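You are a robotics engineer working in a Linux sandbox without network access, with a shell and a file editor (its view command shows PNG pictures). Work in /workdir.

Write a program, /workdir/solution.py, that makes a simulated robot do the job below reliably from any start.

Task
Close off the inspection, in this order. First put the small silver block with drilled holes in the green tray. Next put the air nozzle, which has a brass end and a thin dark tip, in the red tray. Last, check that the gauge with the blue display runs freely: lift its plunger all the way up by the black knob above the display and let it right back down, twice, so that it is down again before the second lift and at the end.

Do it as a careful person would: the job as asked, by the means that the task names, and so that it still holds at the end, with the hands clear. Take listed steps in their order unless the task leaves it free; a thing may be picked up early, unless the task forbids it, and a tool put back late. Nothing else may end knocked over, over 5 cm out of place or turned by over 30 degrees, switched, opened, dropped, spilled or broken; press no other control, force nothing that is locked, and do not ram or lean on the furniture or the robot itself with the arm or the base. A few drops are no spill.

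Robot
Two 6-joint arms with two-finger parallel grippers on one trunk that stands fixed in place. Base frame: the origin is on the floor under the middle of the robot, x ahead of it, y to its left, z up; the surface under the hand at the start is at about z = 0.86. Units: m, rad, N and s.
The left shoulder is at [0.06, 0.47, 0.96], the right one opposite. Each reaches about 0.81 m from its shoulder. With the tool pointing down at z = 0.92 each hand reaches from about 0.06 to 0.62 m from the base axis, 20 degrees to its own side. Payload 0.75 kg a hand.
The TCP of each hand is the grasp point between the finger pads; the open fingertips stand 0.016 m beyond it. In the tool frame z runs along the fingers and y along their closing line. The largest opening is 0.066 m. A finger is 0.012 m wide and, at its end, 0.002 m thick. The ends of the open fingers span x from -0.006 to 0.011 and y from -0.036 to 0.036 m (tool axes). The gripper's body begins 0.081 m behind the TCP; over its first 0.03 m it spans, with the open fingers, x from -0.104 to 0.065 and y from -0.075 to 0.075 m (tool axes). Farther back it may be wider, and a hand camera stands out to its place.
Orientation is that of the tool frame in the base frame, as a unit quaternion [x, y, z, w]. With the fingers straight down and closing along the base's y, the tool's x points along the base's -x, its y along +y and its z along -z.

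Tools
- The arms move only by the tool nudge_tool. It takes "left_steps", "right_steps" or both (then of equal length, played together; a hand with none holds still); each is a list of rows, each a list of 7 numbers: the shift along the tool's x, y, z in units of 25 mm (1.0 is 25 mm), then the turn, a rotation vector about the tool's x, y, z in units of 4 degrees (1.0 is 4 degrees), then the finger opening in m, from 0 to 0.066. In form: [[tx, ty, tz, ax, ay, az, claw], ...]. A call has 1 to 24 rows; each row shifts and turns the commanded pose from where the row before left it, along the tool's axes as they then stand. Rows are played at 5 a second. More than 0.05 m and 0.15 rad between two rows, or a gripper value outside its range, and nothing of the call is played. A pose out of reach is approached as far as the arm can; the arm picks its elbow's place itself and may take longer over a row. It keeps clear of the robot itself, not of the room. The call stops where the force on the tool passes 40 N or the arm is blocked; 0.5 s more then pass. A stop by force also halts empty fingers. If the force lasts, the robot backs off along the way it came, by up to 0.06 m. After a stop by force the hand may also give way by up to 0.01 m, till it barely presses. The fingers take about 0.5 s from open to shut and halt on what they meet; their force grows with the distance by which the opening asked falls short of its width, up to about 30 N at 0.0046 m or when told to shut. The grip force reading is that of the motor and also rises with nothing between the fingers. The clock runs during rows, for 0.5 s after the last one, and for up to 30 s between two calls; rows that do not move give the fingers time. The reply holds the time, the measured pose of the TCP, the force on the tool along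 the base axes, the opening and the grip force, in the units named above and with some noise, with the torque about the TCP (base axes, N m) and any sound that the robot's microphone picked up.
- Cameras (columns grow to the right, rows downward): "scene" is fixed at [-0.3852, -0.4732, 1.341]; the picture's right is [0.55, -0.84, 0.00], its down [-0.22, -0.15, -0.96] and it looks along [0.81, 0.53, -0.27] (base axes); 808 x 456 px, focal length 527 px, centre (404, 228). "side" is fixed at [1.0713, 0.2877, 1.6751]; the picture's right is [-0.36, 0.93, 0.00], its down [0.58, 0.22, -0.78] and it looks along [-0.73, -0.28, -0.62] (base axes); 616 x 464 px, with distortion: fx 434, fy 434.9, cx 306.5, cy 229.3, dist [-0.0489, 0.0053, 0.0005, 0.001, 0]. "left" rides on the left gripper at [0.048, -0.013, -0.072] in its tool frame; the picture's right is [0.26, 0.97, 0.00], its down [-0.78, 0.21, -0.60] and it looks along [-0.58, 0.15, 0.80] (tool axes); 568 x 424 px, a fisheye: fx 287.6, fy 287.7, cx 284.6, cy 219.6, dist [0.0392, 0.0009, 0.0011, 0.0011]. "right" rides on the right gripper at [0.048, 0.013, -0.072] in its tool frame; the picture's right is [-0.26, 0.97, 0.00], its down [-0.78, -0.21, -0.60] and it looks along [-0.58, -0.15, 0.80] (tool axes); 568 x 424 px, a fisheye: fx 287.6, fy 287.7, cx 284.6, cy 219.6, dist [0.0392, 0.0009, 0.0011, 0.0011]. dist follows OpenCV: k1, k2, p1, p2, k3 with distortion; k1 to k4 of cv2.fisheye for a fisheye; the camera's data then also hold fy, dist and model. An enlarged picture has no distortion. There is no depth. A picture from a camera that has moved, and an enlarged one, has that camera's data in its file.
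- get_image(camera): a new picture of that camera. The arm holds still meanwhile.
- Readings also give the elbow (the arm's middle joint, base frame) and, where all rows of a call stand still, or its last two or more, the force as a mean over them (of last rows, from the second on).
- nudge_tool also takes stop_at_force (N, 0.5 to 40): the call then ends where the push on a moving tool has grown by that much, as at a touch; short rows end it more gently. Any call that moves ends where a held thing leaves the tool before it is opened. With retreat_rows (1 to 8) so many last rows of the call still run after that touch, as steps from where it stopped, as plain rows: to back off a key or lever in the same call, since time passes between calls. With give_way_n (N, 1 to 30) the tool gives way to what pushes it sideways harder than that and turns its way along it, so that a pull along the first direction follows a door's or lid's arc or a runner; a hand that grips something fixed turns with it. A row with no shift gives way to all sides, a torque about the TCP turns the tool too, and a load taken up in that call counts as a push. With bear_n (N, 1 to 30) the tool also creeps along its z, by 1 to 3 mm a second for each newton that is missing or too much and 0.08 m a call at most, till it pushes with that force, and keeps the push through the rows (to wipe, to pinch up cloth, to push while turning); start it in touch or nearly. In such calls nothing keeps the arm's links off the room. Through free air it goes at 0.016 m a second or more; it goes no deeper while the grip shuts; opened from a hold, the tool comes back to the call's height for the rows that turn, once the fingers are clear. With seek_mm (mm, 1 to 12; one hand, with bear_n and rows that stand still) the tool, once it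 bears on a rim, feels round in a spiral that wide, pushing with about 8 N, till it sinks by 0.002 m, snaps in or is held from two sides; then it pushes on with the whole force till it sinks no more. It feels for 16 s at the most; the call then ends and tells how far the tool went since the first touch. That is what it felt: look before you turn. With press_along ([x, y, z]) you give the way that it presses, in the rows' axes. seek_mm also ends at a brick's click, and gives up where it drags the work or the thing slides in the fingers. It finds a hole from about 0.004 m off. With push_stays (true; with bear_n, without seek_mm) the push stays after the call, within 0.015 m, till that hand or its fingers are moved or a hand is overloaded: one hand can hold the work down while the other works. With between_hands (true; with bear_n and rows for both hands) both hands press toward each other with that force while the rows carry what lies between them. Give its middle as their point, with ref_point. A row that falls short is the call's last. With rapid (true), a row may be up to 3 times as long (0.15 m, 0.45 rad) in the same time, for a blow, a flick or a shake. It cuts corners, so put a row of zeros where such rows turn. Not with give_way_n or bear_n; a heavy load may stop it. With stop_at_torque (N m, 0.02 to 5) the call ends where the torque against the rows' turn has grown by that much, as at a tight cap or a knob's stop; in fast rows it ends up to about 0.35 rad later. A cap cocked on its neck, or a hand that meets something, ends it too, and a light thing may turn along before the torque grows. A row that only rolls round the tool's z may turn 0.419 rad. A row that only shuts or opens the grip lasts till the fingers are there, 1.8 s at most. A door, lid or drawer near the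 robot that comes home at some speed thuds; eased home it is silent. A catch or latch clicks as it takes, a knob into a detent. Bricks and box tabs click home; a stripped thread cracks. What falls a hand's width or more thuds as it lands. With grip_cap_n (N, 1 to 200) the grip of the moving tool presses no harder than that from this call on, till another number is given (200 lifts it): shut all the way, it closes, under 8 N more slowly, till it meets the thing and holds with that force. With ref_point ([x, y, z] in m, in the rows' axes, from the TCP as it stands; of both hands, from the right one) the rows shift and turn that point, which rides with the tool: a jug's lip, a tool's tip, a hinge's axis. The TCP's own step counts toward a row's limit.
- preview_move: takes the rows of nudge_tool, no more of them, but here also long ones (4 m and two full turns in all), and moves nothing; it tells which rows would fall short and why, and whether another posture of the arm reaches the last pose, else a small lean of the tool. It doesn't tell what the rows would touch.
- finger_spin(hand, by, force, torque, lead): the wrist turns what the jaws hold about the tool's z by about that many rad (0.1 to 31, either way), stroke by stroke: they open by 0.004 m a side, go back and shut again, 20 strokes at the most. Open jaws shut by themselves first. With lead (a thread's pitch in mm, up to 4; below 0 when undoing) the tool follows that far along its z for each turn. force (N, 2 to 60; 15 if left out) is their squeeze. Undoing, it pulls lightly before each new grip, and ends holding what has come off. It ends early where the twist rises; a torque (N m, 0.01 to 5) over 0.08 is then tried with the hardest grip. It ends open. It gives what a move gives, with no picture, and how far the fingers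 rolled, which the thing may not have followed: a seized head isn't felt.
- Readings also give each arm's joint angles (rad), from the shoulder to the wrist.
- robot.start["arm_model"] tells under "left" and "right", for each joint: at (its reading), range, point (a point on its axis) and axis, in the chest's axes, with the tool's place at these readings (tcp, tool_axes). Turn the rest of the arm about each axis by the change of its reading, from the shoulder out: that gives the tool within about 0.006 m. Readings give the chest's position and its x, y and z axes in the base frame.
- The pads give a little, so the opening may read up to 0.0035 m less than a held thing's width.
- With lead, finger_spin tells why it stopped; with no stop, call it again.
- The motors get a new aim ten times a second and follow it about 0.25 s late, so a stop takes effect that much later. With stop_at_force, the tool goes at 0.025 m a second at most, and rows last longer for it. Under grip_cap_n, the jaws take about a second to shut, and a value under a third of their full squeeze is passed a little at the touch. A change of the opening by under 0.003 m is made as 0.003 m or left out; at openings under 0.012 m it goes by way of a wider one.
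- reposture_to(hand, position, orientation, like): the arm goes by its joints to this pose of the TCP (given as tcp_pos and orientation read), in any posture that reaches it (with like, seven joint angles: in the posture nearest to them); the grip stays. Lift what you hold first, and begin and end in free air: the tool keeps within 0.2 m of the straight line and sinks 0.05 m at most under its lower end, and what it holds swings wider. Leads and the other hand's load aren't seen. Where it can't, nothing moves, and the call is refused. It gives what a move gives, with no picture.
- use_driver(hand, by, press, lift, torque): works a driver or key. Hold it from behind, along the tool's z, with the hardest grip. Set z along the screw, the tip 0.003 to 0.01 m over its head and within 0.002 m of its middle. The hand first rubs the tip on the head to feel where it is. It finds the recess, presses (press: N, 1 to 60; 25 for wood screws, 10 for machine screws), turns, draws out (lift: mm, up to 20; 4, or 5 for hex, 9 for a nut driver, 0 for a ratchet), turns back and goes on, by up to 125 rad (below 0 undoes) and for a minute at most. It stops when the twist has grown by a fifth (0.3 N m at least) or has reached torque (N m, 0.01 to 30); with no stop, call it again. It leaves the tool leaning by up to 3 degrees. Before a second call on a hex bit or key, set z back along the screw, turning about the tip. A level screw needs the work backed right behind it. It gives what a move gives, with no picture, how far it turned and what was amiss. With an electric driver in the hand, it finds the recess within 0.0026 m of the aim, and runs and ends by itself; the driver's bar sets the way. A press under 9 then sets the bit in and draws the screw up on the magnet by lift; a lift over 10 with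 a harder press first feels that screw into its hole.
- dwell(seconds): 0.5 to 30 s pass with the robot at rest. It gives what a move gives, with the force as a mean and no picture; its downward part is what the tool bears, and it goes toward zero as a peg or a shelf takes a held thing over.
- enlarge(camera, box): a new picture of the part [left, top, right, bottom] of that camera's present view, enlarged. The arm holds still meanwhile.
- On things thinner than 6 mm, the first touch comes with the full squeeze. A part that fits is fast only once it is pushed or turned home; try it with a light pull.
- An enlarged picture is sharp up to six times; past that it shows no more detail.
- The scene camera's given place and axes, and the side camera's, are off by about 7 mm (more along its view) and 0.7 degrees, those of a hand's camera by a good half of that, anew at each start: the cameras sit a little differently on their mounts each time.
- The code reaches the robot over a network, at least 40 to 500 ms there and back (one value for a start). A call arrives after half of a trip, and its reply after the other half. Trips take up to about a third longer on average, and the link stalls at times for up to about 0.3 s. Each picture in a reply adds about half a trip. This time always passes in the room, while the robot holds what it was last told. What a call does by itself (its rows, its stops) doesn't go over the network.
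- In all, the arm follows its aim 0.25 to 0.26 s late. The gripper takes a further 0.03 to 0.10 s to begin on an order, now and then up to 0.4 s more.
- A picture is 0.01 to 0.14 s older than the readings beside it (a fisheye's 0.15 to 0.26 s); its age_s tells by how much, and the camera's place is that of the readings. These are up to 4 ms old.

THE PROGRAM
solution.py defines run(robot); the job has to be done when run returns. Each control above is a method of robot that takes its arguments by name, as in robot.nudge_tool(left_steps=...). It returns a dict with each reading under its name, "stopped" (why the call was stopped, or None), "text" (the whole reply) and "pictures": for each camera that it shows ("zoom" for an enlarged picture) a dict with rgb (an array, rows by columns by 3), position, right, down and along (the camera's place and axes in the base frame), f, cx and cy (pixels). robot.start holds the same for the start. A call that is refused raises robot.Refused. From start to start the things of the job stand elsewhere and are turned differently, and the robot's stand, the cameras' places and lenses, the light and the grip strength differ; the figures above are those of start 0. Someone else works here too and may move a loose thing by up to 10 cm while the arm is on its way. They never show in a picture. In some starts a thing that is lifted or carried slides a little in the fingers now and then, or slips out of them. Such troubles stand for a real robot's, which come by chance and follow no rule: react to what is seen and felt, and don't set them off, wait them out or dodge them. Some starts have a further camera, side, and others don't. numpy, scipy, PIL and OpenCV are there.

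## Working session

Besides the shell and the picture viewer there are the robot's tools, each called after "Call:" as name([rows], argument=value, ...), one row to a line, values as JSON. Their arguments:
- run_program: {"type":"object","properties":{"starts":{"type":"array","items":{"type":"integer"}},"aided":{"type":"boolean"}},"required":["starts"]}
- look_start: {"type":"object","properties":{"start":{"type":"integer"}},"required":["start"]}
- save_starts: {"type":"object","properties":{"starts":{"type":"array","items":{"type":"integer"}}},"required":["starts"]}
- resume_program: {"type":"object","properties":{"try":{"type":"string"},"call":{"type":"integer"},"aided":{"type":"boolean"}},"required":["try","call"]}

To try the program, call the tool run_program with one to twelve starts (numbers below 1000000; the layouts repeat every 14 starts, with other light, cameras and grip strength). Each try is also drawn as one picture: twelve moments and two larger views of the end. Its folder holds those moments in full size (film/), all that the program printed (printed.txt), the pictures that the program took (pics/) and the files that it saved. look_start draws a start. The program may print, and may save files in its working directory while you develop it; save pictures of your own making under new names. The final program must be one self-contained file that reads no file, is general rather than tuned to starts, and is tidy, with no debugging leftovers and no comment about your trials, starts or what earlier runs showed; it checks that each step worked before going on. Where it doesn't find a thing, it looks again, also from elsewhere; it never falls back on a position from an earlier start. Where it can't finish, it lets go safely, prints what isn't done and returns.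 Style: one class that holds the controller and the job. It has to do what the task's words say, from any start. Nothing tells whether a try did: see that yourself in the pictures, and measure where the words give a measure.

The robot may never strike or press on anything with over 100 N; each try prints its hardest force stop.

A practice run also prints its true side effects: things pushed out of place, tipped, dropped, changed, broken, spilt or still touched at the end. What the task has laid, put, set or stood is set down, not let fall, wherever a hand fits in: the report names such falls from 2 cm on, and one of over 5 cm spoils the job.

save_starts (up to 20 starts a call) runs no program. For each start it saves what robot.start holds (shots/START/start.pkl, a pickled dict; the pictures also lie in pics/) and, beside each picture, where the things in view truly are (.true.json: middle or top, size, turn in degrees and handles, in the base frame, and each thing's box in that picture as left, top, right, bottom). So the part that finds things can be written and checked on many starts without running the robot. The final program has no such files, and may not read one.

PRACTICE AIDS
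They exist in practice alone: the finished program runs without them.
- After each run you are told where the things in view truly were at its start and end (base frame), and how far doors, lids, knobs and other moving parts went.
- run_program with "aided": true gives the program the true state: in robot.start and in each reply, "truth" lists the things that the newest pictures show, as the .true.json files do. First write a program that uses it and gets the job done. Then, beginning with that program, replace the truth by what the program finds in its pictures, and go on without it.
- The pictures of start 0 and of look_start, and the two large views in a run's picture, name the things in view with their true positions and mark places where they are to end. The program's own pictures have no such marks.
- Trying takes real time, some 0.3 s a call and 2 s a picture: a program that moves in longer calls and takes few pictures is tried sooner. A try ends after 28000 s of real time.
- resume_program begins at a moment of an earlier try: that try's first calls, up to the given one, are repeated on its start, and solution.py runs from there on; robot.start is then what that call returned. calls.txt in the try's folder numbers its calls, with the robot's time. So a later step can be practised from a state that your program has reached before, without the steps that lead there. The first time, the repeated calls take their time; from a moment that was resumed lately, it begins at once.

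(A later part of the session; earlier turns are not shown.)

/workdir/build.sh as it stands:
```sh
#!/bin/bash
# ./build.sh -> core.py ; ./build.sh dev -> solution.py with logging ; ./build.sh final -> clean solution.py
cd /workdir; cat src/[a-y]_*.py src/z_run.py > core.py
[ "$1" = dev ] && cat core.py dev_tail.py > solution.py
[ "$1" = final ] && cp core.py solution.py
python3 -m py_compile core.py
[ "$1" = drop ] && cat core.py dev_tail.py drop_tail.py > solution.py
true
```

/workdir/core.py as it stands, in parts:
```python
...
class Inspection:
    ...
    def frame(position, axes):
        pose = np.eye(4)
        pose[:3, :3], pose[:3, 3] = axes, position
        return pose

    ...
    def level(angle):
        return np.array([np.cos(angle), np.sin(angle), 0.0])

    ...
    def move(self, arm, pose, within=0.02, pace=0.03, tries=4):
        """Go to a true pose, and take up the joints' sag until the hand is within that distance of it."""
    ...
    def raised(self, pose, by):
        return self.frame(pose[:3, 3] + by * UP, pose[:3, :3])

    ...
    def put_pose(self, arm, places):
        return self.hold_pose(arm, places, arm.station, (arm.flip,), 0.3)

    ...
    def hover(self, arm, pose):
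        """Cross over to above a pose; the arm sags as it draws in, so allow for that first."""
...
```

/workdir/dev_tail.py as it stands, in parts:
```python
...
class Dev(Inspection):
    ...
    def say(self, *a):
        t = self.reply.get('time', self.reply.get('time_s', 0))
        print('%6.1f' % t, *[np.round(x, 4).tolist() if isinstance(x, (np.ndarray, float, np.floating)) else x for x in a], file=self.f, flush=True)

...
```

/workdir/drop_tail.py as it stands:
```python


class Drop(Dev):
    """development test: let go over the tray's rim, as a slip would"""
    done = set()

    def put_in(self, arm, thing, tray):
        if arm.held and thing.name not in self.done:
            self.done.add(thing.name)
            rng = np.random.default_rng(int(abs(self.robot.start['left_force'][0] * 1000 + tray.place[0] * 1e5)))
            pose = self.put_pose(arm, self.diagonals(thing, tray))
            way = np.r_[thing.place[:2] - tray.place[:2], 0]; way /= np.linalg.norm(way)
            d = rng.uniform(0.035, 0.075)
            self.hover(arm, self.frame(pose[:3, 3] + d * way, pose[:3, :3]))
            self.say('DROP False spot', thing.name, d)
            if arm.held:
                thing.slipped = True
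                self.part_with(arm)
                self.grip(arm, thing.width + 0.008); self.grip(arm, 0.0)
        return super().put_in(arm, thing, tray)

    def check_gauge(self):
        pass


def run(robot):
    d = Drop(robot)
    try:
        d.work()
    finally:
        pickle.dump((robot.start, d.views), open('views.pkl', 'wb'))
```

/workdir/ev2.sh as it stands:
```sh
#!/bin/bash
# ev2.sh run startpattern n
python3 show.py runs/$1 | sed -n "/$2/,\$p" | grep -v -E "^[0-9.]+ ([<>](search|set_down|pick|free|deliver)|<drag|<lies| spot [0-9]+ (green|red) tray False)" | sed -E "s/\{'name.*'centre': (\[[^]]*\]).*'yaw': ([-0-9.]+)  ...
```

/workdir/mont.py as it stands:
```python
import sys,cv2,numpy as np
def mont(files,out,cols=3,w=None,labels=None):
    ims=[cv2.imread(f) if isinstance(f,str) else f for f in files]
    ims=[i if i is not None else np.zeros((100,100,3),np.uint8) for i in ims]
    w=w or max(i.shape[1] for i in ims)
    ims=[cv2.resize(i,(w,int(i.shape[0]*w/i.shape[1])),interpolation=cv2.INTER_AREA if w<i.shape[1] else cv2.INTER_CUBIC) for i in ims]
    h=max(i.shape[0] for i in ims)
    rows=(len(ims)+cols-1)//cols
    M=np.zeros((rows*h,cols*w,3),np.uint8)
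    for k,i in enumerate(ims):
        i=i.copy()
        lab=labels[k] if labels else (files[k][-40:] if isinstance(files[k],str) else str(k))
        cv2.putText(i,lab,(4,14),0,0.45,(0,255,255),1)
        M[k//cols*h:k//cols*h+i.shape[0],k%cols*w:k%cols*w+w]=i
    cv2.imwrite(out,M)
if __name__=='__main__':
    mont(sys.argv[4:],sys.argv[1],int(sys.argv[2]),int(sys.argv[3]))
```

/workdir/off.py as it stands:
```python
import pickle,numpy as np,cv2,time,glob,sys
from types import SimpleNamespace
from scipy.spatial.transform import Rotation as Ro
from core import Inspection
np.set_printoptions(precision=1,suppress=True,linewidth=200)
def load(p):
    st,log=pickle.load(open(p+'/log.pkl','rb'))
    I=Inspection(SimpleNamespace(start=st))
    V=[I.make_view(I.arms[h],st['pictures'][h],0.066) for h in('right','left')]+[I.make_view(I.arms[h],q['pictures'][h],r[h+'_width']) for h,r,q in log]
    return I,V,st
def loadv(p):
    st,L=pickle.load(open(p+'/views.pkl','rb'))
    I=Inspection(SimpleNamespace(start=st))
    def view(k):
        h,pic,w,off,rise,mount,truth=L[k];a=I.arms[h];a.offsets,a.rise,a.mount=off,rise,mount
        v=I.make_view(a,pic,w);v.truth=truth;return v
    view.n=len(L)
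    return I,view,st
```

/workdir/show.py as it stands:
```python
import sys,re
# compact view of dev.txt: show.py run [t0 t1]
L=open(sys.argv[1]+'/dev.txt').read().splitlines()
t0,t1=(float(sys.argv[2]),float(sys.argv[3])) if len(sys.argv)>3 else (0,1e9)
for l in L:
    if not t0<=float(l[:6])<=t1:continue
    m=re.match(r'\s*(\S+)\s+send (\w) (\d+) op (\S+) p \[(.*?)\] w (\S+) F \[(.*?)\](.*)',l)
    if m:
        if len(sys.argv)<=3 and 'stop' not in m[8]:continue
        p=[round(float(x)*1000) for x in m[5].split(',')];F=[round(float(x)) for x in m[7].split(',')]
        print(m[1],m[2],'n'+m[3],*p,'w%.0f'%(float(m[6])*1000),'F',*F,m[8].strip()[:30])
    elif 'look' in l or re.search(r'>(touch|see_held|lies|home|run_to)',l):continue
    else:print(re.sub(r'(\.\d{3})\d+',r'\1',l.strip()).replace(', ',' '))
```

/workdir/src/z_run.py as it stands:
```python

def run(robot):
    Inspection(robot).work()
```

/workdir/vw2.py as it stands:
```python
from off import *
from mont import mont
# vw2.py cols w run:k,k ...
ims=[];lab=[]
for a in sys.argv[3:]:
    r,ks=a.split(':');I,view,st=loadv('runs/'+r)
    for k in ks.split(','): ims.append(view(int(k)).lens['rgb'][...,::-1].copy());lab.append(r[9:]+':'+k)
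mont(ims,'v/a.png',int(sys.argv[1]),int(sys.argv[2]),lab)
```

Call:
run_program(starts=[115,116,124], aided=true)

```text
start 115: the program ran to its end; ended at 170 s after 141 calls; force stops 0; side effects: none; picture: runs/012_start115/film.png
truly, at the start (base frame, m): drilled aluminium block middle [0.284, -0.057, 0.866], turned 169.0 degrees; green pass tray middle [0.402, -0.328, 0.875], turned 62.0 degrees; brass air nozzle middle [0.417, -0.123, 0.867], turned -124.0 degrees; red reject tray middle [0.282, 0.06, 0.875], turned -141.0 degrees; gauge plunger middle [0.7, -0.24, 0.985], slid to -0.0 (shut 0.0, open 0.04); parts scale tare button middle [0.514, -0.465, 0.879], slid to -0.0 (shut 0.0, open 0.002); scorched ring middle [0.51, 0.31, 0.863], turned -90.0 degrees; blue rag middle [0.549, -0.594, 0.863], its own corners [[0.49, -0.545, 0.861], [0.489, -0.55, 0.863], [0.491, -0.551, 0.865], [0.494, -0.546, 0.866]], 27% lying open; spring clip middle [0.532, 0.648, 0.866], turned 88.0 degrees; parts scale middle [0.6, -0.41, 0.869], turned -90.0 degrees; insulating tape middle [0.52, -0.26, 0.869], turned -90.0 degrees; socket screw middle [0.485, 0.229, 0.865], turned -102.0 degrees; spring clip middle [0.55, 0.65, 0.866], turned -92.0 degrees; scorched ring middle [0.56, 0.298, 0.863], turned -90.0 degrees; yellow clip tray middle [0.55, 0.67, 0.875], turned -90.0 degrees; spring clip middle [0.568, 0.648, 0.866], turned -87.0 degrees
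truly, at the end (base frame, m): drilled aluminium block middle [0.41, -0.33, 0.87], turned -165.0 degrees; green pass tray middle [0.408, -0.331, 0.875], turned 59.0 degrees; brass air nozzle middle [0.279, 0.064, 0.871], turned 79.0 degrees; red reject tray middle [0.279, 0.063, 0.875], turned -142.0 degrees; gauge plunger middle [0.7, -0.24, 0.985], slid to -0.0 (shut 0.0, open 0.04); parts scale tare button middle [0.514, -0.465, 0.879], slid to -0.0 (shut 0.0, open 0.002); scorched ring middle [0.51, 0.31, 0.863], turned -90.0 degrees; spring clip middle [0.532, 0.648, 0.866], turned 88.0 degrees; socket screw middle [0.485, 0.229, 0.865], turned -102.0 degrees; blue rag middle [0.549, -0.594, 0.863], its own corners [[0.49, -0.545, 0.861], [0.489, -0.55, 0.863], [0.491, -0.551, 0.865], [0.494, -0.546, 0.866]], 27% lying open; spring clip middle [0.55, 0.65, 0.866], turned -92.0 degrees; scorched ring middle [0.56, 0.298, 0.863], turned -90.0 degrees; yellow clip tray middle [0.55, 0.67, 0.875], turned -90.0 degrees; spring clip middle [0.568, 0.648, 0.866], turned -87.0 degrees; parts scale middle [0.6, -0.41, 0.869], turned -90.0 degrees; insulating tape middle [0.52, -0.26, 0.869], turned -90.0 degrees
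truly, parts that move: gauge plunger slides from 0 (shut) to 40 (open) mm: -0 at the start, -0 to -0 on the way, -0 at the end; parts scale tare button slides from 0 (shut) to 2 (open) mm: -0 at the start, -0 to -0 on the way, -0 at the end; throttle knob turns from -90 (shut) to 90 (open) degrees: 90 at the start, 90 to 90 on the way, 90 at the end
The inspection is closed off.

start 116: the program ran to its end; ended at 250 s after 151 calls; force stops 0; side effects: none; picture: runs/012_start116/film.png
truly, at the start (base frame, m): drilled aluminium block middle [0.316, -0.057, 0.866], turned 103.0 degrees; green pass tray middle [0.267, -0.28, 0.875], turned 119.0 degrees; brass air nozzle middle [0.422, -0.118, 0.867], turned 62.0 degrees; red reject tray middle [0.252, 0.076, 0.875], turned 72.0 degrees; gauge plunger middle [0.7, -0.19, 0.985], slid to -0.0 (shut 0.0, open 0.04); parts scale tare button middle [0.514, -0.415, 0.879], slid to -0.0 (shut 0.0, open 0.002); scorched ring middle [0.51, 0.36, 0.863], turned -90.0 degrees; blue rag middle [0.549, -0.544, 0.863], its own corners [[0.49, -0.495, 0.861], [0.489, -0.5, 0.863], [0.491, -0.501, 0.865], [0.494, -0.496, 0.866]], 27% lying open; socket screw middle [0.485, 0.279, 0.865], turned -102.0 degrees; scorched ring middle [0.56, 0.348, 0.863], turned -90.0 degrees; parts scale middle [0.6, -0.36, 0.869], turned -90.0 degrees; socket screw middle [0.537, 0.254, 0.865], turned -66.0 degrees; socket screw middle [0.572, 0.298, 0.865], turned -21.0 degrees; push-in fitting middle [0.67, 0.49, 0.91], turned -90.0 degrees; insulating tape middle [0.52, -0.21, 0.869], turned -90.0 degrees
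truly, at the end (base frame, m): drilled aluminium block middle [0.257, -0.3, 0.87], turned 160.0 degrees; green pass tray middle [0.254, -0.299, 0.875], turned 119.0 degrees; brass air nozzle middle [0.253, 0.081, 0.871], turned 30.0 degrees; red reject tray middle [0.25, 0.079, 0.875], turned 72.0 degrees; gauge plunger middle [0.7, -0.19, 0.985], slid to -0.0 (shut 0.0, open 0.04); parts scale tare button middle [0.514, -0.415, 0.879], slid to -0.0 (shut 0.0, open 0.002); scorched ring middle [0.51, 0.36, 0.863], turned -90.0 degrees; socket screw middle [0.485, 0.279, 0.865], turned -102.0 degrees; blue rag middle [0.549, -0.544, 0.863], its own corners [[0.49, -0.495, 0.861], [0.489, -0.5, 0.863], [0.491, -0.501, 0.865], [0.494, -0.496, 0.866]], 27% lying open; scorched ring middle [0.56, 0.348, 0.863], turned -90.0 degrees; socket screw middle [0.537, 0.254, 0.865], turned -66.0 degrees; socket screw middle [0.572, 0.298, 0.865], turned -21.0 degrees; parts scale middle [0.6, -0.36, 0.869], turned -90.0 degrees; push-in fitting middle [0.67, 0.49, 0.91], turned -90.0 degrees
truly, parts that move: gauge plunger slides from 0 (shut) to 40 (open) mm: -0 at the start, -0 to -0 on the way, -0 at the end; parts scale tare button slides from 0 (shut) to 2 (open) mm: -0 at the start, -0 to -0 on the way, -0 at the end; throttle knob turns from -90 (shut) to 90 (open) degrees: 90 at the start, 90 to 90 on the way, 90 at the end
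The inspection is closed off.

start 124: the program ran to its end; ended at 176 s after 144 calls; force stops 0; side effects: none; picture: runs/012_start124/film.png
truly, at the start (base frame, m): drilled aluminium block middle [0.421, -0.207, 0.866], turned 166.0 degrees; green pass tray middle [0.331, -0.346, 0.875], turned -103.0 degrees; brass air nozzle middle [0.381, -0.144, 0.867], turned 3.0 degrees; red reject tray middle [0.309, 0.051, 0.875], turned 58.0 degrees; gauge plunger middle [0.7, -0.24, 0.985], slid to -0.0 (shut 0.0, open 0.04); parts scale tare button middle [0.514, -0.465, 0.879], slid to -0.0 (shut 0.0, open 0.002); scorched ring middle [0.51, 0.31, 0.863], turned -90.0 degrees; blue rag middle [0.549, -0.594, 0.863], its own corners [[0.49, -0.545, 0.861], [0.489, -0.55, 0.863], [0.491, -0.551, 0.865], [0.494, -0.546, 0.866]], 27% lying open; spring clip middle [0.532, 0.648, 0.866], turned 88.0 degrees; insulating tape middle [0.52, -0.26, 0.869], turned -90.0 degrees; parts scale middle [0.6, -0.41, 0.869], turned -90.0 degrees; socket screw middle [0.485, 0.229, 0.865], turned -102.0 degrees; spring clip middle [0.55, 0.65, 0.866], turned -92.0 degrees; scorched ring middle [0.56, 0.298, 0.863], turned -90.0 degrees; yellow clip tray middle [0.55, 0.67, 0.875], turned -90.0 degrees; spring clip middle [0.568, 0.648, 0.866], turned -87.0 degrees
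truly, at the end (base frame, m): drilled aluminium block middle [0.321, -0.351, 0.87], turned -145.0 degrees; green pass tray middle [0.324, -0.353, 0.875], turned -104.0 degrees; brass air nozzle middle [0.312, 0.052, 0.871], turned 101.0 degrees; red reject tray middle [0.309, 0.052, 0.875], turned 58.0 degrees; gauge plunger middle [0.7, -0.24, 0.985], slid to -0.0 (shut 0.0, open 0.04); parts scale tare button middle [0.514, -0.465, 0.879], slid to -0.0 (shut 0.0, open 0.002); scorched ring middle [0.51, 0.31, 0.863], turned -90.0 degrees; spring clip middle [0.532, 0.648, 0.866], turned 88.0 degrees; blue rag middle [0.549, -0.594, 0.863], its own corners [[0.49, -0.545, 0.861], [0.489, -0.55, 0.863], [0.491, -0.551, 0.865], [0.494, -0.546, 0.866]], 27% lying open; socket screw middle [0.485, 0.229, 0.865], turned -102.0 degrees; spring clip middle [0.55, 0.65, 0.866], turned -92.0 degrees; scorched ring middle [0.56, 0.298, 0.863], turned -90.0 degrees; yellow clip tray middle [0.55, 0.67, 0.875], turned -90.0 degrees; spring clip middle [0.568, 0.648, 0.866], turned -87.0 degrees; spring clip middle [0.532, 0.695, 0.866], turned -89.0 degrees; parts scale middle [0.6, -0.41, 0.869], turned -90.0 degrees
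truly, parts that move: gauge plunger slides from 0 (shut) to 40 (open) mm: -0 at the start, -0 to -0 on the way, -0 at the end; parts scale tare button slides from 0 (shut) to 2 (open) mm: -0 at the start, -0 to -0 on the way, -0 at the end; throttle knob turns from -90 (shut) to 90 (open) degrees: 90 at the start, 90 to 90 on the way, 90 at the end
The inspection is closed off.
```

```bash
cd /workdir; for s in 115 116 124; do ./ev2.sh 012_start$s "DROP False spot block" 90 | grep -v -E "tray|>size"; echo; done
```

```text
44.7 DROP False block 065
50.4  6 block [350 -230 835] T [352 -231 866] -2.3 180
55.6  7 block [350 -230 851] T [352 -231 866] -2.3 180
55.6 <home_in [352 -228 876]
64.9 <touch_down -000
72.1 <see_held -0.0 0.0 [406 -326 925] [406 -329 917] -159.0 179
72.1 <home_in [409 -328 876]
84.2 <touch_down -001
91.7  9 block [409 -328 3.406] T [0.41 -0.33 0.87] -2.88 180
96.8  10 nozzle [416 -120 4.117] T [417 -123 867] -2.16 3
96.8 <home_in [0.43 -100 876]
107.3 <touch_down -000
117.1 DROP False nozzle 057
125.5  11 nozzle [365 -084 741] T [366 -086 867] 0.75 90
129.6  12 nozzle [366 -084 717] T [366 -086 867] 0.75 90
129.6 <home_in [353 -096 876]
140.4 <touch_down 0.0
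148.1 <see_held -023 0.0 [277 049 927] [281 067 917] 80.0 97
148.1 <home_in [275 048 876]
158.4 <touch_down 001
165.9  14 nozzle [279 068 1.375] T [279 064 871] 1.38 88

58.5 DROP False block 040
66.5  6 block [279 -235 5.938] T [275 -0.24 896] 2.81 0
76.6 <size_up [271 -243 5.946 -041 028]
83.4  9 block [271 -243 5.938 -041 028] T [275 -0.24 896] 2.81 0
83.4 <home_in [269 -242 905]
95.8 <touch_down 002
104.6 <see_held -0.0 3.141 [259 -281 927] [267 -278 917] 162.0 3
109.2 <see_held -0.0 3.141 [257 -291 926] [265 -289 916] 162.0 3
109.2 <home_in [254 -294 876]
125.4 <touch_down 001
136.1  12 block [254 -303 5.930] T [257 -0.3 0.87] 2.79 0
142.9  13 nozzle [421 -121 1.05] T [422 -118 867] 1.08 3
142.9 <home_in [412 -136 876]
155.4 <touch_down 000
166.1 DROP False nozzle 055
173.4  14 nozzle [338 028 5.828] T [327 029 882] -0.26 37
184.9 <size_up [324 023 5.998 -0.43 019]
192.3  17 nozzle [323 025 5.998 -0.43 019] T [327 029 882] -0.26 37
192.3 <home_in [308 028 904]
203.1 <touch_down -000
214.0 <see_held -021 3.141 [0.23 068 923] [251 084 909] 31.0 26
214.0 <home_in [231 066 876]
233.0 <touch_down 004
244.2  19 nozzle [256 079 6.770] T [253 081 871] 0.52 29

46.1 DROP False block 046
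51.9  6 block [368 -311 535] T [0.36 -316 887] -2.58 32
60.0 <size_up [361 -311 567 487 018]
65.1  9 block [363 -310 616 487 018] T [0.36 -316 887] -2.58 32
65.1 <home_in [345 -323 884]
75.6 <touch_down -001
84.1 <see_held -021 0.0 [310 -354 922] [326 -348 0.92] -147.0 17
84.1 <home_in [310 -354 876]
94.8 <touch_down -0.0
101.7  11 block [319 -348 616] T [321 -351 0.87] -2.53 0
106.8  12 nozzle [379 -141 040] T [381 -144 867] 0.05 3
106.8 <home_in [361 -142 876]
116.8 <touch_down 000
123.5 DROP False nozzle 069
129.8  13 nozzle [344 -065 665] T [347 -068 867] 0.66 28
134.9  14 nozzle [344 -064 665] T [347 -068 867] 0.66 28
134.9 <home_in [330 -075 876]
144.5 <touch_down 000
153.0 <see_held -024 0.0 [308 038 925] [0.31 055 914] 100.0 20
153.0 <home_in [308 036 876]
163.5 <touch_down 002
171.3  16 nozzle [309 057 1.745] T [312 052 871] 1.76 32
```

```bash
cd /workdir && python3 show.py runs/012_start116 83 137 | grep -v -E "[<>](search|set_down|pick)" | cut -c1-110
```

```text
83.4 r n1 273 -243 954 w66 F 1 -1 3 lag-1
83.4  spot 9 green tray True [0.263 -0.283 2.067] truth [0.267 -0.28 0.875] 2.08 0
83.4  spot 9 red tray False [0.252 0.073 1.224] truth [0.252 0.076 0.875] 1.26 0
83.4  spot 9 block True [0.271 -0.243 5.938 -0.041 0.028] truth [0.275 -0.24 0.896] 2.81 0
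83.4 <home_in [0.269 -0.242 0.905]
86.0 r n2 270 -242 946 w42 F 1 0 5 lag-2
87.6 r n2 270 -242 937 w42 F 2 0 6 lag-2
89.0 r n2 270 -242 928 w42 F 1 2 7 lag-3
90.5 r n2 269 -242 918 w42 F 1 1 6 lag-2
91.9 r n2 269 -242 910 w42 F 2 2 6 lag-2
93.2 r n1 269 -242 908 w42 F 0 2 7 lag-3
94.5 r n1 269 -242 908 w42 F -3 -2 10 lag-5
95.8 r n1 269 -242 908 w42 F -2 0 1 lag-0
95.8 <touch_down 0.002
97.6 r n3 268 -243 908 w21 F -3 -2 0 lag-0
99.4 r n4 267 -245 943 w21 F 1 -2 -10 lag10
100.7 r n1 269 -243 954 w21 F 1 -1 -9 lag10
101.9 r n1 269 -242 956 w21 F 0 0 -9 lag10
103.3 r n2 260 -280 928 w21 F 9 9 -1 lag4
104.6 r n1 260 -281 928 w21 F 8 9 -1 lag4
104.6 <see_held None -0.0 3.141 [0.259 -0.281 0.927] {'name': 'drilled aluminium block' 'centre': [0.267 -0.27
104.6  spot 10 green tray True [0.257 -0.295 2.074] truth [0.261 -0.292 0.875] 2.08 0
106.7 r n1 258 -283 930 w21 F 0 1 -9 lag9
108.0 r n1 258 -291 926 w21 F 9 9 0 lag4
109.2 r n1 258 -292 926 w21 F 8 10 0 lag5
109.2 <see_held None -0.0 3.141 [0.257 -0.291 0.926] {'name': 'drilled aluminium block' 'centre': [0.265 -0.28
109.2  spot 11 green tray True [0.257 -0.295 2.066] truth [0.261 -0.292 0.875] 2.08 0
109.2 <home_in [0.254 -0.294 0.876]
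111.6 r n1 255 -295 927 w21 F 10 8 -2 lag3
113.2 r n2 254 -296 922 w21 F 5 6 3 lag-1
114.7 r n2 255 -295 916 w21 F 1 1 6 lag-3
116.1 r n2 254 -296 906 w21 F 2 2 6 lag-3
117.5 r n2 254 -295 896 w21 F 2 0 6 lag-2
119.1 r n2 255 -295 888 w21 F 1 2 6 lag-2
120.3 r n1 255 -296 885 w21 F 2 0 6 lag-2
121.7 r n1 255 -295 882 w21 F 2 2 9 lag-3
123.0 r n1 256 -295 881 w21 F 4 0 18 lag-5
124.2 r n1 256 -294 881 w21 F 1 -1 28 lag-8
125.4 r n1 256 -294 881 w21 F 3 0 8 lag-3
125.4 <touch_down 0.001
127.3 r n3 256 -294 881 w32 F 1 0 7 lag-3
129.2 r n4 250 -298 917 w32 F -1 0 -10 lag7
130.6 r n2 254 -294 927 w32 F -2 0 -8 lag7
134.9 r n16 226 -321 1071 w66 F 1 0 -8 lag6
136.1 r n1 226 -320 1073 w66 F 1 1 -8 lag5
136.1  spot 12 block True [0.254 -0.303 5.930] truth [0.257 -0.3 0.87] 2.79 0
136.1  spot 12 green tray True [0.250 -0.303 2.058] truth [0.254 -0.299 0.875] 2.08 0
136.1 <lies_in True
136.1 <deliver None
136.1 >deliver nozzle red tray
```

```bash
cd /workdir && python3 - <<'EOF'
s=open('drop_tail.py').read()
a=s.index("            self.hover(arm, self.frame(pose[:3, 3] + d");b=s.index("            self.say('DROP")
s=s[:a]+'''            if WALL:
                k = max(range(4), key=lambda k: self.level(tray.place[2] + k * np.pi / 2) @ way)
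                n = self.level(tray.place[2] + k * np.pi / 2)
                c = tray.place[:2] + n[:2] * ((0.05 if k % 2 else 0.055) + thing.width / 2 + 0.004)
                pose = self.put_pose(arm, [np.r_[c, tray.place[2] + k * np.pi / 2 + q] for q in (np.pi / 2, -np.pi / 2)])
                self.hover(arm, pose); self.move(arm, self.raised(pose, 0.034), within=0.002)
            else:
                self.hover(arm, self.frame(pose[:3, 3] + d * way, pose[:3, :3]))
'''+s[b:]
s=s.replace("class Drop(Dev):","WALL = True\n\n\nclass Drop(Dev):")
open('drop_tail.py','w').write(s)
EOF
./build.sh drop
```

```text
(no output)
```

Call:
run_program(starts=[129,130,131], aided=true)

```text
start 129: the program ran to its end; ended at 180 s after 150 calls; force stops 0; side effects: none; picture: runs/013_start129/film.png
truly, at the start (base frame, m): drilled aluminium block middle [0.284, -0.057, 0.866], turned 169.0 degrees; green pass tray middle [0.402, -0.328, 0.875], turned 62.0 degrees; brass air nozzle middle [0.417, -0.123, 0.867], turned -124.0 degrees; red reject tray middle [0.282, 0.06, 0.875], turned -141.0 degrees; gauge plunger middle [0.7, -0.24, 0.985], slid to -0.0 (shut 0.0, open 0.04); parts scale tare button middle [0.514, -0.465, 0.879], slid to -0.0 (shut 0.0, open 0.002); scorched ring middle [0.51, 0.31, 0.863], turned -90.0 degrees; blue rag middle [0.549, -0.594, 0.863], its own corners [[0.49, -0.545, 0.861], [0.489, -0.55, 0.863], [0.491, -0.551, 0.865], [0.494, -0.546, 0.866]], 27% lying open; spring clip middle [0.532, 0.648, 0.866], turned 88.0 degrees; parts scale middle [0.6, -0.41, 0.869], turned -90.0 degrees; insulating tape middle [0.52, -0.26, 0.869], turned -90.0 degrees; socket screw middle [0.485, 0.229, 0.865], turned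 -102.0 degrees; spring clip middle [0.55, 0.65, 0.866], turned -92.0 degrees; scorched ring middle [0.56, 0.298, 0.863], turned -90.0 degrees; yellow clip tray middle [0.55, 0.67, 0.875], turned -90.0 degrees; spring clip middle [0.568, 0.648, 0.866], turned -87.0 degrees
truly, at the end (base frame, m): drilled aluminium block middle [0.414, -0.33, 0.87], turned -161.0 degrees; green pass tray middle [0.412, -0.328, 0.875], turned 61.0 degrees; brass air nozzle middle [0.27, 0.082, 0.871], turned 76.0 degrees; red reject tray middle [0.267, 0.081, 0.875], turned -147.0 degrees; gauge plunger middle [0.7, -0.24, 0.985], slid to -0.0 (shut 0.0, open 0.04); parts scale tare button middle [0.514, -0.465, 0.879], slid to -0.0 (shut 0.0, open 0.002); scorched ring middle [0.51, 0.31, 0.863], turned -90.0 degrees; spring clip middle [0.532, 0.648, 0.866], turned 88.0 degrees; socket screw middle [0.485, 0.229, 0.865], turned -102.0 degrees; blue rag middle [0.549, -0.594, 0.863], its own corners [[0.49, -0.545, 0.861], [0.489, -0.55, 0.863], [0.491, -0.551, 0.865], [0.494, -0.546, 0.866]], 27% lying open; spring clip middle [0.55, 0.65, 0.866], turned -92.0 degrees; scorched ring middle [0.56, 0.298, 0.863], turned -90.0 degrees; yellow clip tray middle [0.55, 0.67, 0.875], turned -90.0 degrees; spring clip middle [0.568, 0.648, 0.866], turned -87.0 degrees; parts scale middle [0.6, -0.41, 0.869], turned -90.0 degrees; insulating tape middle [0.52, -0.26, 0.869], turned -90.0 degrees
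truly, parts that move: gauge plunger slides from 0 (shut) to 40 (open) mm: -0 at the start, -0 to -0 on the way, -0 at the end; parts scale tare button slides from 0 (shut) to 2 (open) mm: -0 at the start, -0 to -0 on the way, -0 at the end; throttle knob turns from -90 (shut) to 90 (open) degrees: 90 at the start, 90 to 90 on the way, 90 at the end
The inspection is closed off.

start 130: the program ran to its end; ended at 194 s after 191 calls; force stops 0; side effects: reject tray was pushed out of place; reject tray is still touched; picture: runs/013_start130/film.png
truly, at the start (base frame, m): drilled aluminium block middle [0.316, -0.057, 0.866], turned 103.0 degrees; green pass tray middle [0.267, -0.28, 0.875], turned 119.0 degrees; brass air nozzle middle [0.422, -0.118, 0.867], turned 62.0 degrees; red reject tray middle [0.252, 0.076, 0.875], turned 72.0 degrees; gauge plunger middle [0.7, -0.19, 0.985], slid to -0.0 (shut 0.0, open 0.04); parts scale tare button middle [0.514, -0.415, 0.879], slid to -0.0 (shut 0.0, open 0.002); scorched ring middle [0.51, 0.36, 0.863], turned -90.0 degrees; blue rag middle [0.549, -0.544, 0.863], its own corners [[0.49, -0.495, 0.861], [0.489, -0.5, 0.863], [0.491, -0.501, 0.865], [0.494, -0.496, 0.866]], 27% lying open; socket screw middle [0.485, 0.279, 0.865], turned -102.0 degrees; scorched ring middle [0.56, 0.348, 0.863], turned -90.0 degrees; parts scale middle [0.6, -0.36, 0.869], turned -90.0 degrees; socket screw middle [0.537, 0.254, 0.865], turned -66.0 degrees; socket screw middle [0.572, 0.298, 0.865], turned -21.0 degrees; push-in fitting middle [0.67, 0.49, 0.91], turned -90.0 degrees; insulating tape middle [0.52, -0.21, 0.869], turned -90.0 degrees
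truly, at the end (base frame, m): drilled aluminium block middle [0.273, -0.299, 0.87], turned -102.0 degrees; green pass tray middle [0.272, -0.299, 0.875], turned 119.0 degrees; brass air nozzle middle [0.13, 0.115, 0.847], turned 89.0 degrees; red reject tray middle [0.166, 0.115, 0.864], turned 87.0 degrees; gauge plunger middle [0.7, -0.19, 0.985], slid to -0.0 (shut 0.0, open 0.04); parts scale tare button middle [0.514, -0.415, 0.879], slid to -0.0 (shut 0.0, open 0.002); scorched ring middle [0.51, 0.36, 0.863], turned -90.0 degrees; blue rag middle [0.549, -0.544, 0.863], its own corners [[0.49, -0.495, 0.861], [0.489, -0.5, 0.863], [0.491, -0.501, 0.865], [0.494, -0.496, 0.866]], 27% lying open; socket screw middle [0.485, 0.279, 0.865], turned -102.0 degrees; scorched ring middle [0.56, 0.348, 0.863], turned -90.0 degrees; parts scale middle [0.6, -0.36, 0.869], turned -90.0 degrees; socket screw middle [0.537, 0.254, 0.865], turned -66.0 degrees; socket screw middle [0.572, 0.298, 0.865], turned -21.0 degrees; insulating tape middle [0.52, -0.21, 0.869], turned -90.0 degrees; push-in fitting middle [0.67, 0.49, 0.91], turned -90.0 degrees
truly, parts that move: gauge plunger slides from 0 (shut) to 40 (open) mm: -0 at the start, -0 to -0 on the way, -0 at the end; parts scale tare button slides from 0 (shut) to 2 (open) mm: -0 at the start, -0 to -0 on the way, -0 at the end; throttle knob turns from -90 (shut) to 90 (open) degrees: 90 at the start, 90 to 90 on the way, 90 at the end
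Stopped: the nozzle is nowhere to be seen. Not done: nozzle into the red tray, gauge's plunger up and down twice.

start 131: the program ran to its end; ended at 190 s after 174 calls; force stops 0; side effects: none; picture: runs/013_start131/film.png
truly, at the start (base frame, m): drilled aluminium block middle [0.223, -0.194, 0.866], turned -179.0 degrees; green pass tray middle [0.317, -0.486, 0.875], turned 52.0 degrees; brass air nozzle middle [0.375, -0.153, 0.867], turned 12.0 degrees; red reject tray middle [0.319, 0.041, 0.875], turned 75.0 degrees; gauge plunger middle [0.7, -0.29, 0.985], slid to -0.0 (shut 0.0, open 0.04); parts scale tare button middle [0.514, -0.515, 0.879], slid to -0.0 (shut 0.0, open 0.002); spring clip middle [0.515, 0.596, 0.866], turned -85.0 degrees; spring clip middle [0.532, 0.598, 0.866], turned 88.0 degrees; insulating tape middle [0.52, -0.31, 0.869], turned -90.0 degrees; spring clip middle [0.514, 0.645, 0.866], turned 91.0 degrees; spring clip middle [0.55, 0.6, 0.866], turned -92.0 degrees; yellow clip tray middle [0.55, 0.62, 0.875], turned -90.0 degrees; spring clip middle [0.532, 0.645, 0.866], turned -89.0 degrees; parts scale middle [0.6, -0.46, 0.869], turned -90.0 degrees; scorched ring middle [0.51, 0.26, 0.863], turned -90.0 degrees; spring clip middle [0.568, 0.598, 0.866], turned -87.0 degrees
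truly, at the end (base frame, m): drilled aluminium block middle [0.317, -0.483, 0.87], turned -170.0 degrees; green pass tray middle [0.316, -0.481, 0.875], turned 53.0 degrees; brass air nozzle middle [0.327, 0.05, 0.871], turned 31.0 degrees; red reject tray middle [0.322, 0.049, 0.875], turned 74.0 degrees; gauge plunger middle [0.7, -0.29, 0.985], slid to -0.0 (shut 0.0, open 0.04); parts scale tare button middle [0.514, -0.515, 0.879], slid to -0.0 (shut 0.0, open 0.002); spring clip middle [0.515, 0.596, 0.866], turned -85.0 degrees; spring clip middle [0.532, 0.598, 0.866], turned 88.0 degrees; spring clip middle [0.514, 0.645, 0.866], turned 91.0 degrees; spring clip middle [0.55, 0.6, 0.866], turned -92.0 degrees; yellow clip tray middle [0.55, 0.62, 0.875], turned -90.0 degrees; insulating tape middle [0.52, -0.31, 0.869], turned -90.0 degrees; spring clip middle [0.532, 0.645, 0.866], turned -89.0 degrees; scorched ring middle [0.51, 0.26, 0.863], turned -90.0 degrees; spring clip middle [0.568, 0.598, 0.866], turned -87.0 degrees; spring clip middle [0.55, 0.647, 0.866], turned -85.0 degrees
truly, parts that move: gauge plunger slides from 0 (shut) to 40 (open) mm: -0 at the start, -0 to -0 on the way, -0 at the end; parts scale tare button slides from 0 (shut) to 2 (open) mm: -0 at the start, -0 to -0 on the way, -0 at the end; throttle knob turns from -90 (shut) to 90 (open) degrees: 90 at the start, 90 to 90 on the way, 90 at the end
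The inspection is closed off.
```

```bash
cd /workdir; ./ev2.sh 013_start130 "deliver nozzle" 24; python3 show.py runs/013_start130 | grep -n -E "DROP|drag"; for s in 129 131; do ./ev2.sh 013_start$s "DROP False spot block" 90 | grep -v -E ">size|home_in" | cut -c1-70; echo; done
```

```text
88.5  10 nozzle [420 -121 1.058] T [422 -118 867] 1.08 3
88.5 <home_in [411 -137 876]
96.4 <touch_down 001
106.0 DROP False nozzle 050
111.5  11 nozzle [328 049 1.358] T [328 052 867] 1.36 151
111.5  11 red tray [227 086 4.274] T [228 088 875] 1.13 0
115.8  12 nozzle [327 049 1.366] T [328 052 867] 1.36 151
115.8 <home_in [324 032 876]
123.6 <touch_down 002
131.9 <see_held -021 0.0 [230 072 924] [225 092 912] 108.0 150
131.9  13 red tray [199 095 1.348] T [179 103 868] 1.33 20
136.2 <see_held -021 0.0 [205 082 921] [198 0.1 909] 120.0 150
136.2  14 red tray [178 100 1.267] T [179 103 868] 1.33 20
138.8 <see_held -021 0.0 [186 086 916] [0.18 105 904] 115.0 150
138.8  15 red tray [174 101 1.28] T [179 103 868] 1.33 20
138.8 <home_in [181 087 876]
150.4 <touch_down 004
155.8  16 nozzle False [180 086 1.366] T [131 115 847] 1.54 129
158.3  17 nozzle False [180 086 1.366] T [131 115 847] 1.54 129
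160.6  18 nozzle False [180 086 1.366] T [131 115 847] 1.54 129
163.6  19 nozzle False [180 086 1.366] T [131 115 847] 1.54 129
165.9  20 nozzle False [180 086 1.366] T [131 115 847] 1.54 129
169.1  21 nozzle False [180 086 1.366] T [131 115 847] 1.54 129
171.4  22 nozzle False [180 086 1.366] T [131 115 847] 1.54 129
21:44.1 DROP False spot block 0.054
58:106.0 DROP False spot nozzle 0.050
45.2 DROP False block 045
51.7  6 block [338 -293 975] T [0.34 -294 866] -2.16 0
51.7  6 green tray [401 -328 1.090] T [402 -328 875] 1.08 0
56.6  7 green tray [401 -327 1.058] T [402 -328 875] 1.08 0
56.6  7 block [338 -293 967] T [0.34 -294 866] -2.16 0
59.8  8 green tray [403 -328 1.074] T [402 -328 875] 1.08 0
59.8  8 block [339 -293 967] T [0.34 -294 866] -2.16 0
69.1 <touch_down 001
76.5 <see_held -014 0.0 [390 -331 925] [402 -328 915] -160.0 2
76.5  9 green tray [412 -332 1.078] T [413 -333 875] 1.08 0
87.4 <touch_down 001
94.4  10 block [413 -329 333] T [414 -0.33 0.87] -2.81 0
94.4  10 green tray [410 -327 1.05] T [412 -328 875] 1.06 0
99.3  11 nozzle [417 -119 4.115] T [417 -123 867] -2.16 3
108.8 <touch_down 001
123.5 DROP False nozzle 049
133.0  12 nozzle [321 019 701] T [321 017 867] 0.68 92
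133.0  12 red tray [270 082 579] T [271 079 875] -2.57 0
137.9  13 red tray [269 082 571] T [271 079 875] -2.57 0
137.9  13 nozzle [322 019 685] T [321 017 867] 0.68 92
146.2 <touch_down 003
154.8 <see_held -021 0.0 [264 067 922] [269 083 0.91] 76.0 96
154.8  14 red tray [270 082 579] T [0.27 0.08 875] -2.57 0
166.8 <touch_down 004
175.3  15 nozzle [271 087 1.317] T [0.27 082 871] 1.33 91
175.3  15 red tray [266 082 571] T [267 081 875] -2.57 0

48.0 DROP False block 038
53.4  7 block [263 -440 861] T [266 -442 866] -2.29 0
53.4  7 green tray [315 -486 924] T [318 -487 875] 0.93 0
57.2  8 green tray [316 -486 916] T [318 -487 875] 0.93 0
57.2  8 block [264 -440 859] T [266 -442 866] -2.29 0
59.9  9 green tray [316 -486 924] T [318 -487 875] 0.93 0
59.9  9 block [263 -441 859] T [266 -442 866] -2.29 0
62.6  10 green tray [316 -486 916] T [318 -487 875] 0.93 0
62.6  10 block [263 -440 859] T [266 -442 866] -2.29 0
62.6 >drag_clear right block
71.8 <touch_down 001
79.8  11 block [241 -421 859] T [243 -422 866] -2.29 0
79.8  11 green tray [316 -486 924] T [318 -487 875] 0.93 0
83.7  12 green tray [316 -485 924] T [318 -487 875] 0.93 0
83.7  12 block [241 -420 859] T [243 -422 866] -2.29 0
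92.3 <touch_down 001
99.1 <see_held -0.0 0.0 [318 -482 925] [317 -484 914] -169.0 1
99.1  13 green tray [316 -485 916] T [318 -487 875] 0.93 0
108.5 <touch_down 000
114.7  14 block [316 -481 177] T [317 -483 0.87] -2.97 0
114.7  14 green tray [314 -480 916] T [316 -481 875] 0.93 0
120.0  15 nozzle [374 -152 198] T [375 -153 867] 0.21 3
128.6 <touch_down 001
135.9 DROP False nozzle 062
141.9  16 nozzle [296 -025 -053] T [298 -028 867] -0.09 88
141.9  16 red tray [316 042 1.317] T [319 041 875] 1.31 0
149.4 <size_up [295 -025 -045]
154.2  19 red tray [315 042 1.325] T [319 041 875] 1.31 0
154.2  19 nozzle [292 -025 6.215] T [298 -028 867] -0.09 88
162.2 <touch_down 001
170.4 <see_held -021 3.141 [298 031 921] [323 044 911] 33.0 90
170.4  20 red tray [0.32 050 1.293] T [323 049 875] 1.29 0
177.9 <touch_down 001
186.1  21 nozzle [326 053 6.783] T [327 0.05 871] 0.54 88
186.1  21 red tray [319 050 1.281] T [322 049 875] 1.29 0
```

```bash
cd /workdir && python3 show.py runs/013_start130 96 140 | grep -v -E "[<>](search|set_down|pick)|spot" | awk '$1<107 || $1>122' | cut -c1-100; python3 vw2.py 3 500 013_start130:11,12,13
```

```text
96.4 r n1 412 -137 878 w34 F -3 -3 3 lag1
96.4 <touch_down 0.001
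97.8 r n3 410 -139 877 w13 F -13 -9 0 lag1
99.1 r n4 408 -141 903 w13 F 0 -1 -9 lag22
100.1 r n2 411 -138 923 w13 F 0 0 -9 lag23
100.9 r n1 413 -136 916 w13 F 11 10 1 lag9
102.9 r n7 304 34 925 w13 F -12 -25 -6 lag7
103.7 r n1 303 38 912 w13 F -5 -10 1 lag5
104.5 r n1 305 38 911 w13 F -6 -12 -2 lag4
105.3 r n1 304 36 906 w13 F 6 12 5 lag8
106.0 r n1 303 35 903 w13 F 7 17 4 lag15
122.8 r n1 324 32 878 w34 F 10 16 14 lag-1
123.6 r n1 324 32 878 w34 F -6 -13 1 lag4
123.6 <touch_down 0.002
125.0 r n3 322 33 879 w13 F 11 18 12 lag4
126.4 r n4 322 32 918 w13 F -11 -22 -6 lag11
127.2 r n1 323 33 929 w13 F -14 -28 -6 lag7
128.0 r n1 322 33 945 w13 F -14 -28 -7 lag7
129.4 r n4 233 72 909 w13 F 5 16 0 lag20
130.3 r n1 230 70 910 w13 F 5 12 -4 lag32
131.1 r n1 230 72 924 w13 F 6 18 -2 lag30
131.9 r n1 230 72 924 w13 F 3 10 -4 lag30
131.9 <see_held None -0.021 0.0 [0.230 0.072 0.924] {'name': 'brass air nozzle' 'centre': [0.225 0.0
132.9 r n1 230 74 919 w13 F 10 32 2 lag28
133.9 r n2 209 81 933 w13 F -5 -20 -7 lag17
134.7 r n1 206 84 932 w13 F -3 -16 -1 lag7
135.4 r n1 206 82 922 w13 F -5 -19 -2 lag7
136.2 r n1 206 82 922 w13 F -2 -6 0 lag7
136.2 <see_held None -0.021 0.0 [0.205 0.082 0.921] {'name': 'brass air nozzle' 'centre': [0.198 0.1
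137.2 r n1 206 82 936 w13 F -8 -28 -6 lag9
138.0 r n1 187 86 918 w13 F 4 17 5 lag13
138.8 r n1 186 87 916 w13 F 5 17 4 lag15
138.8 <see_held None -0.021 0.0 [0.186 0.086 0.916] {'name': 'brass air nozzle' 'centre': [0.18 0.10
138.8 <home_in [0.181 0.087 0.876]
139.8 r n1 181 86 912 w13 F 8 33 1 lag29
```

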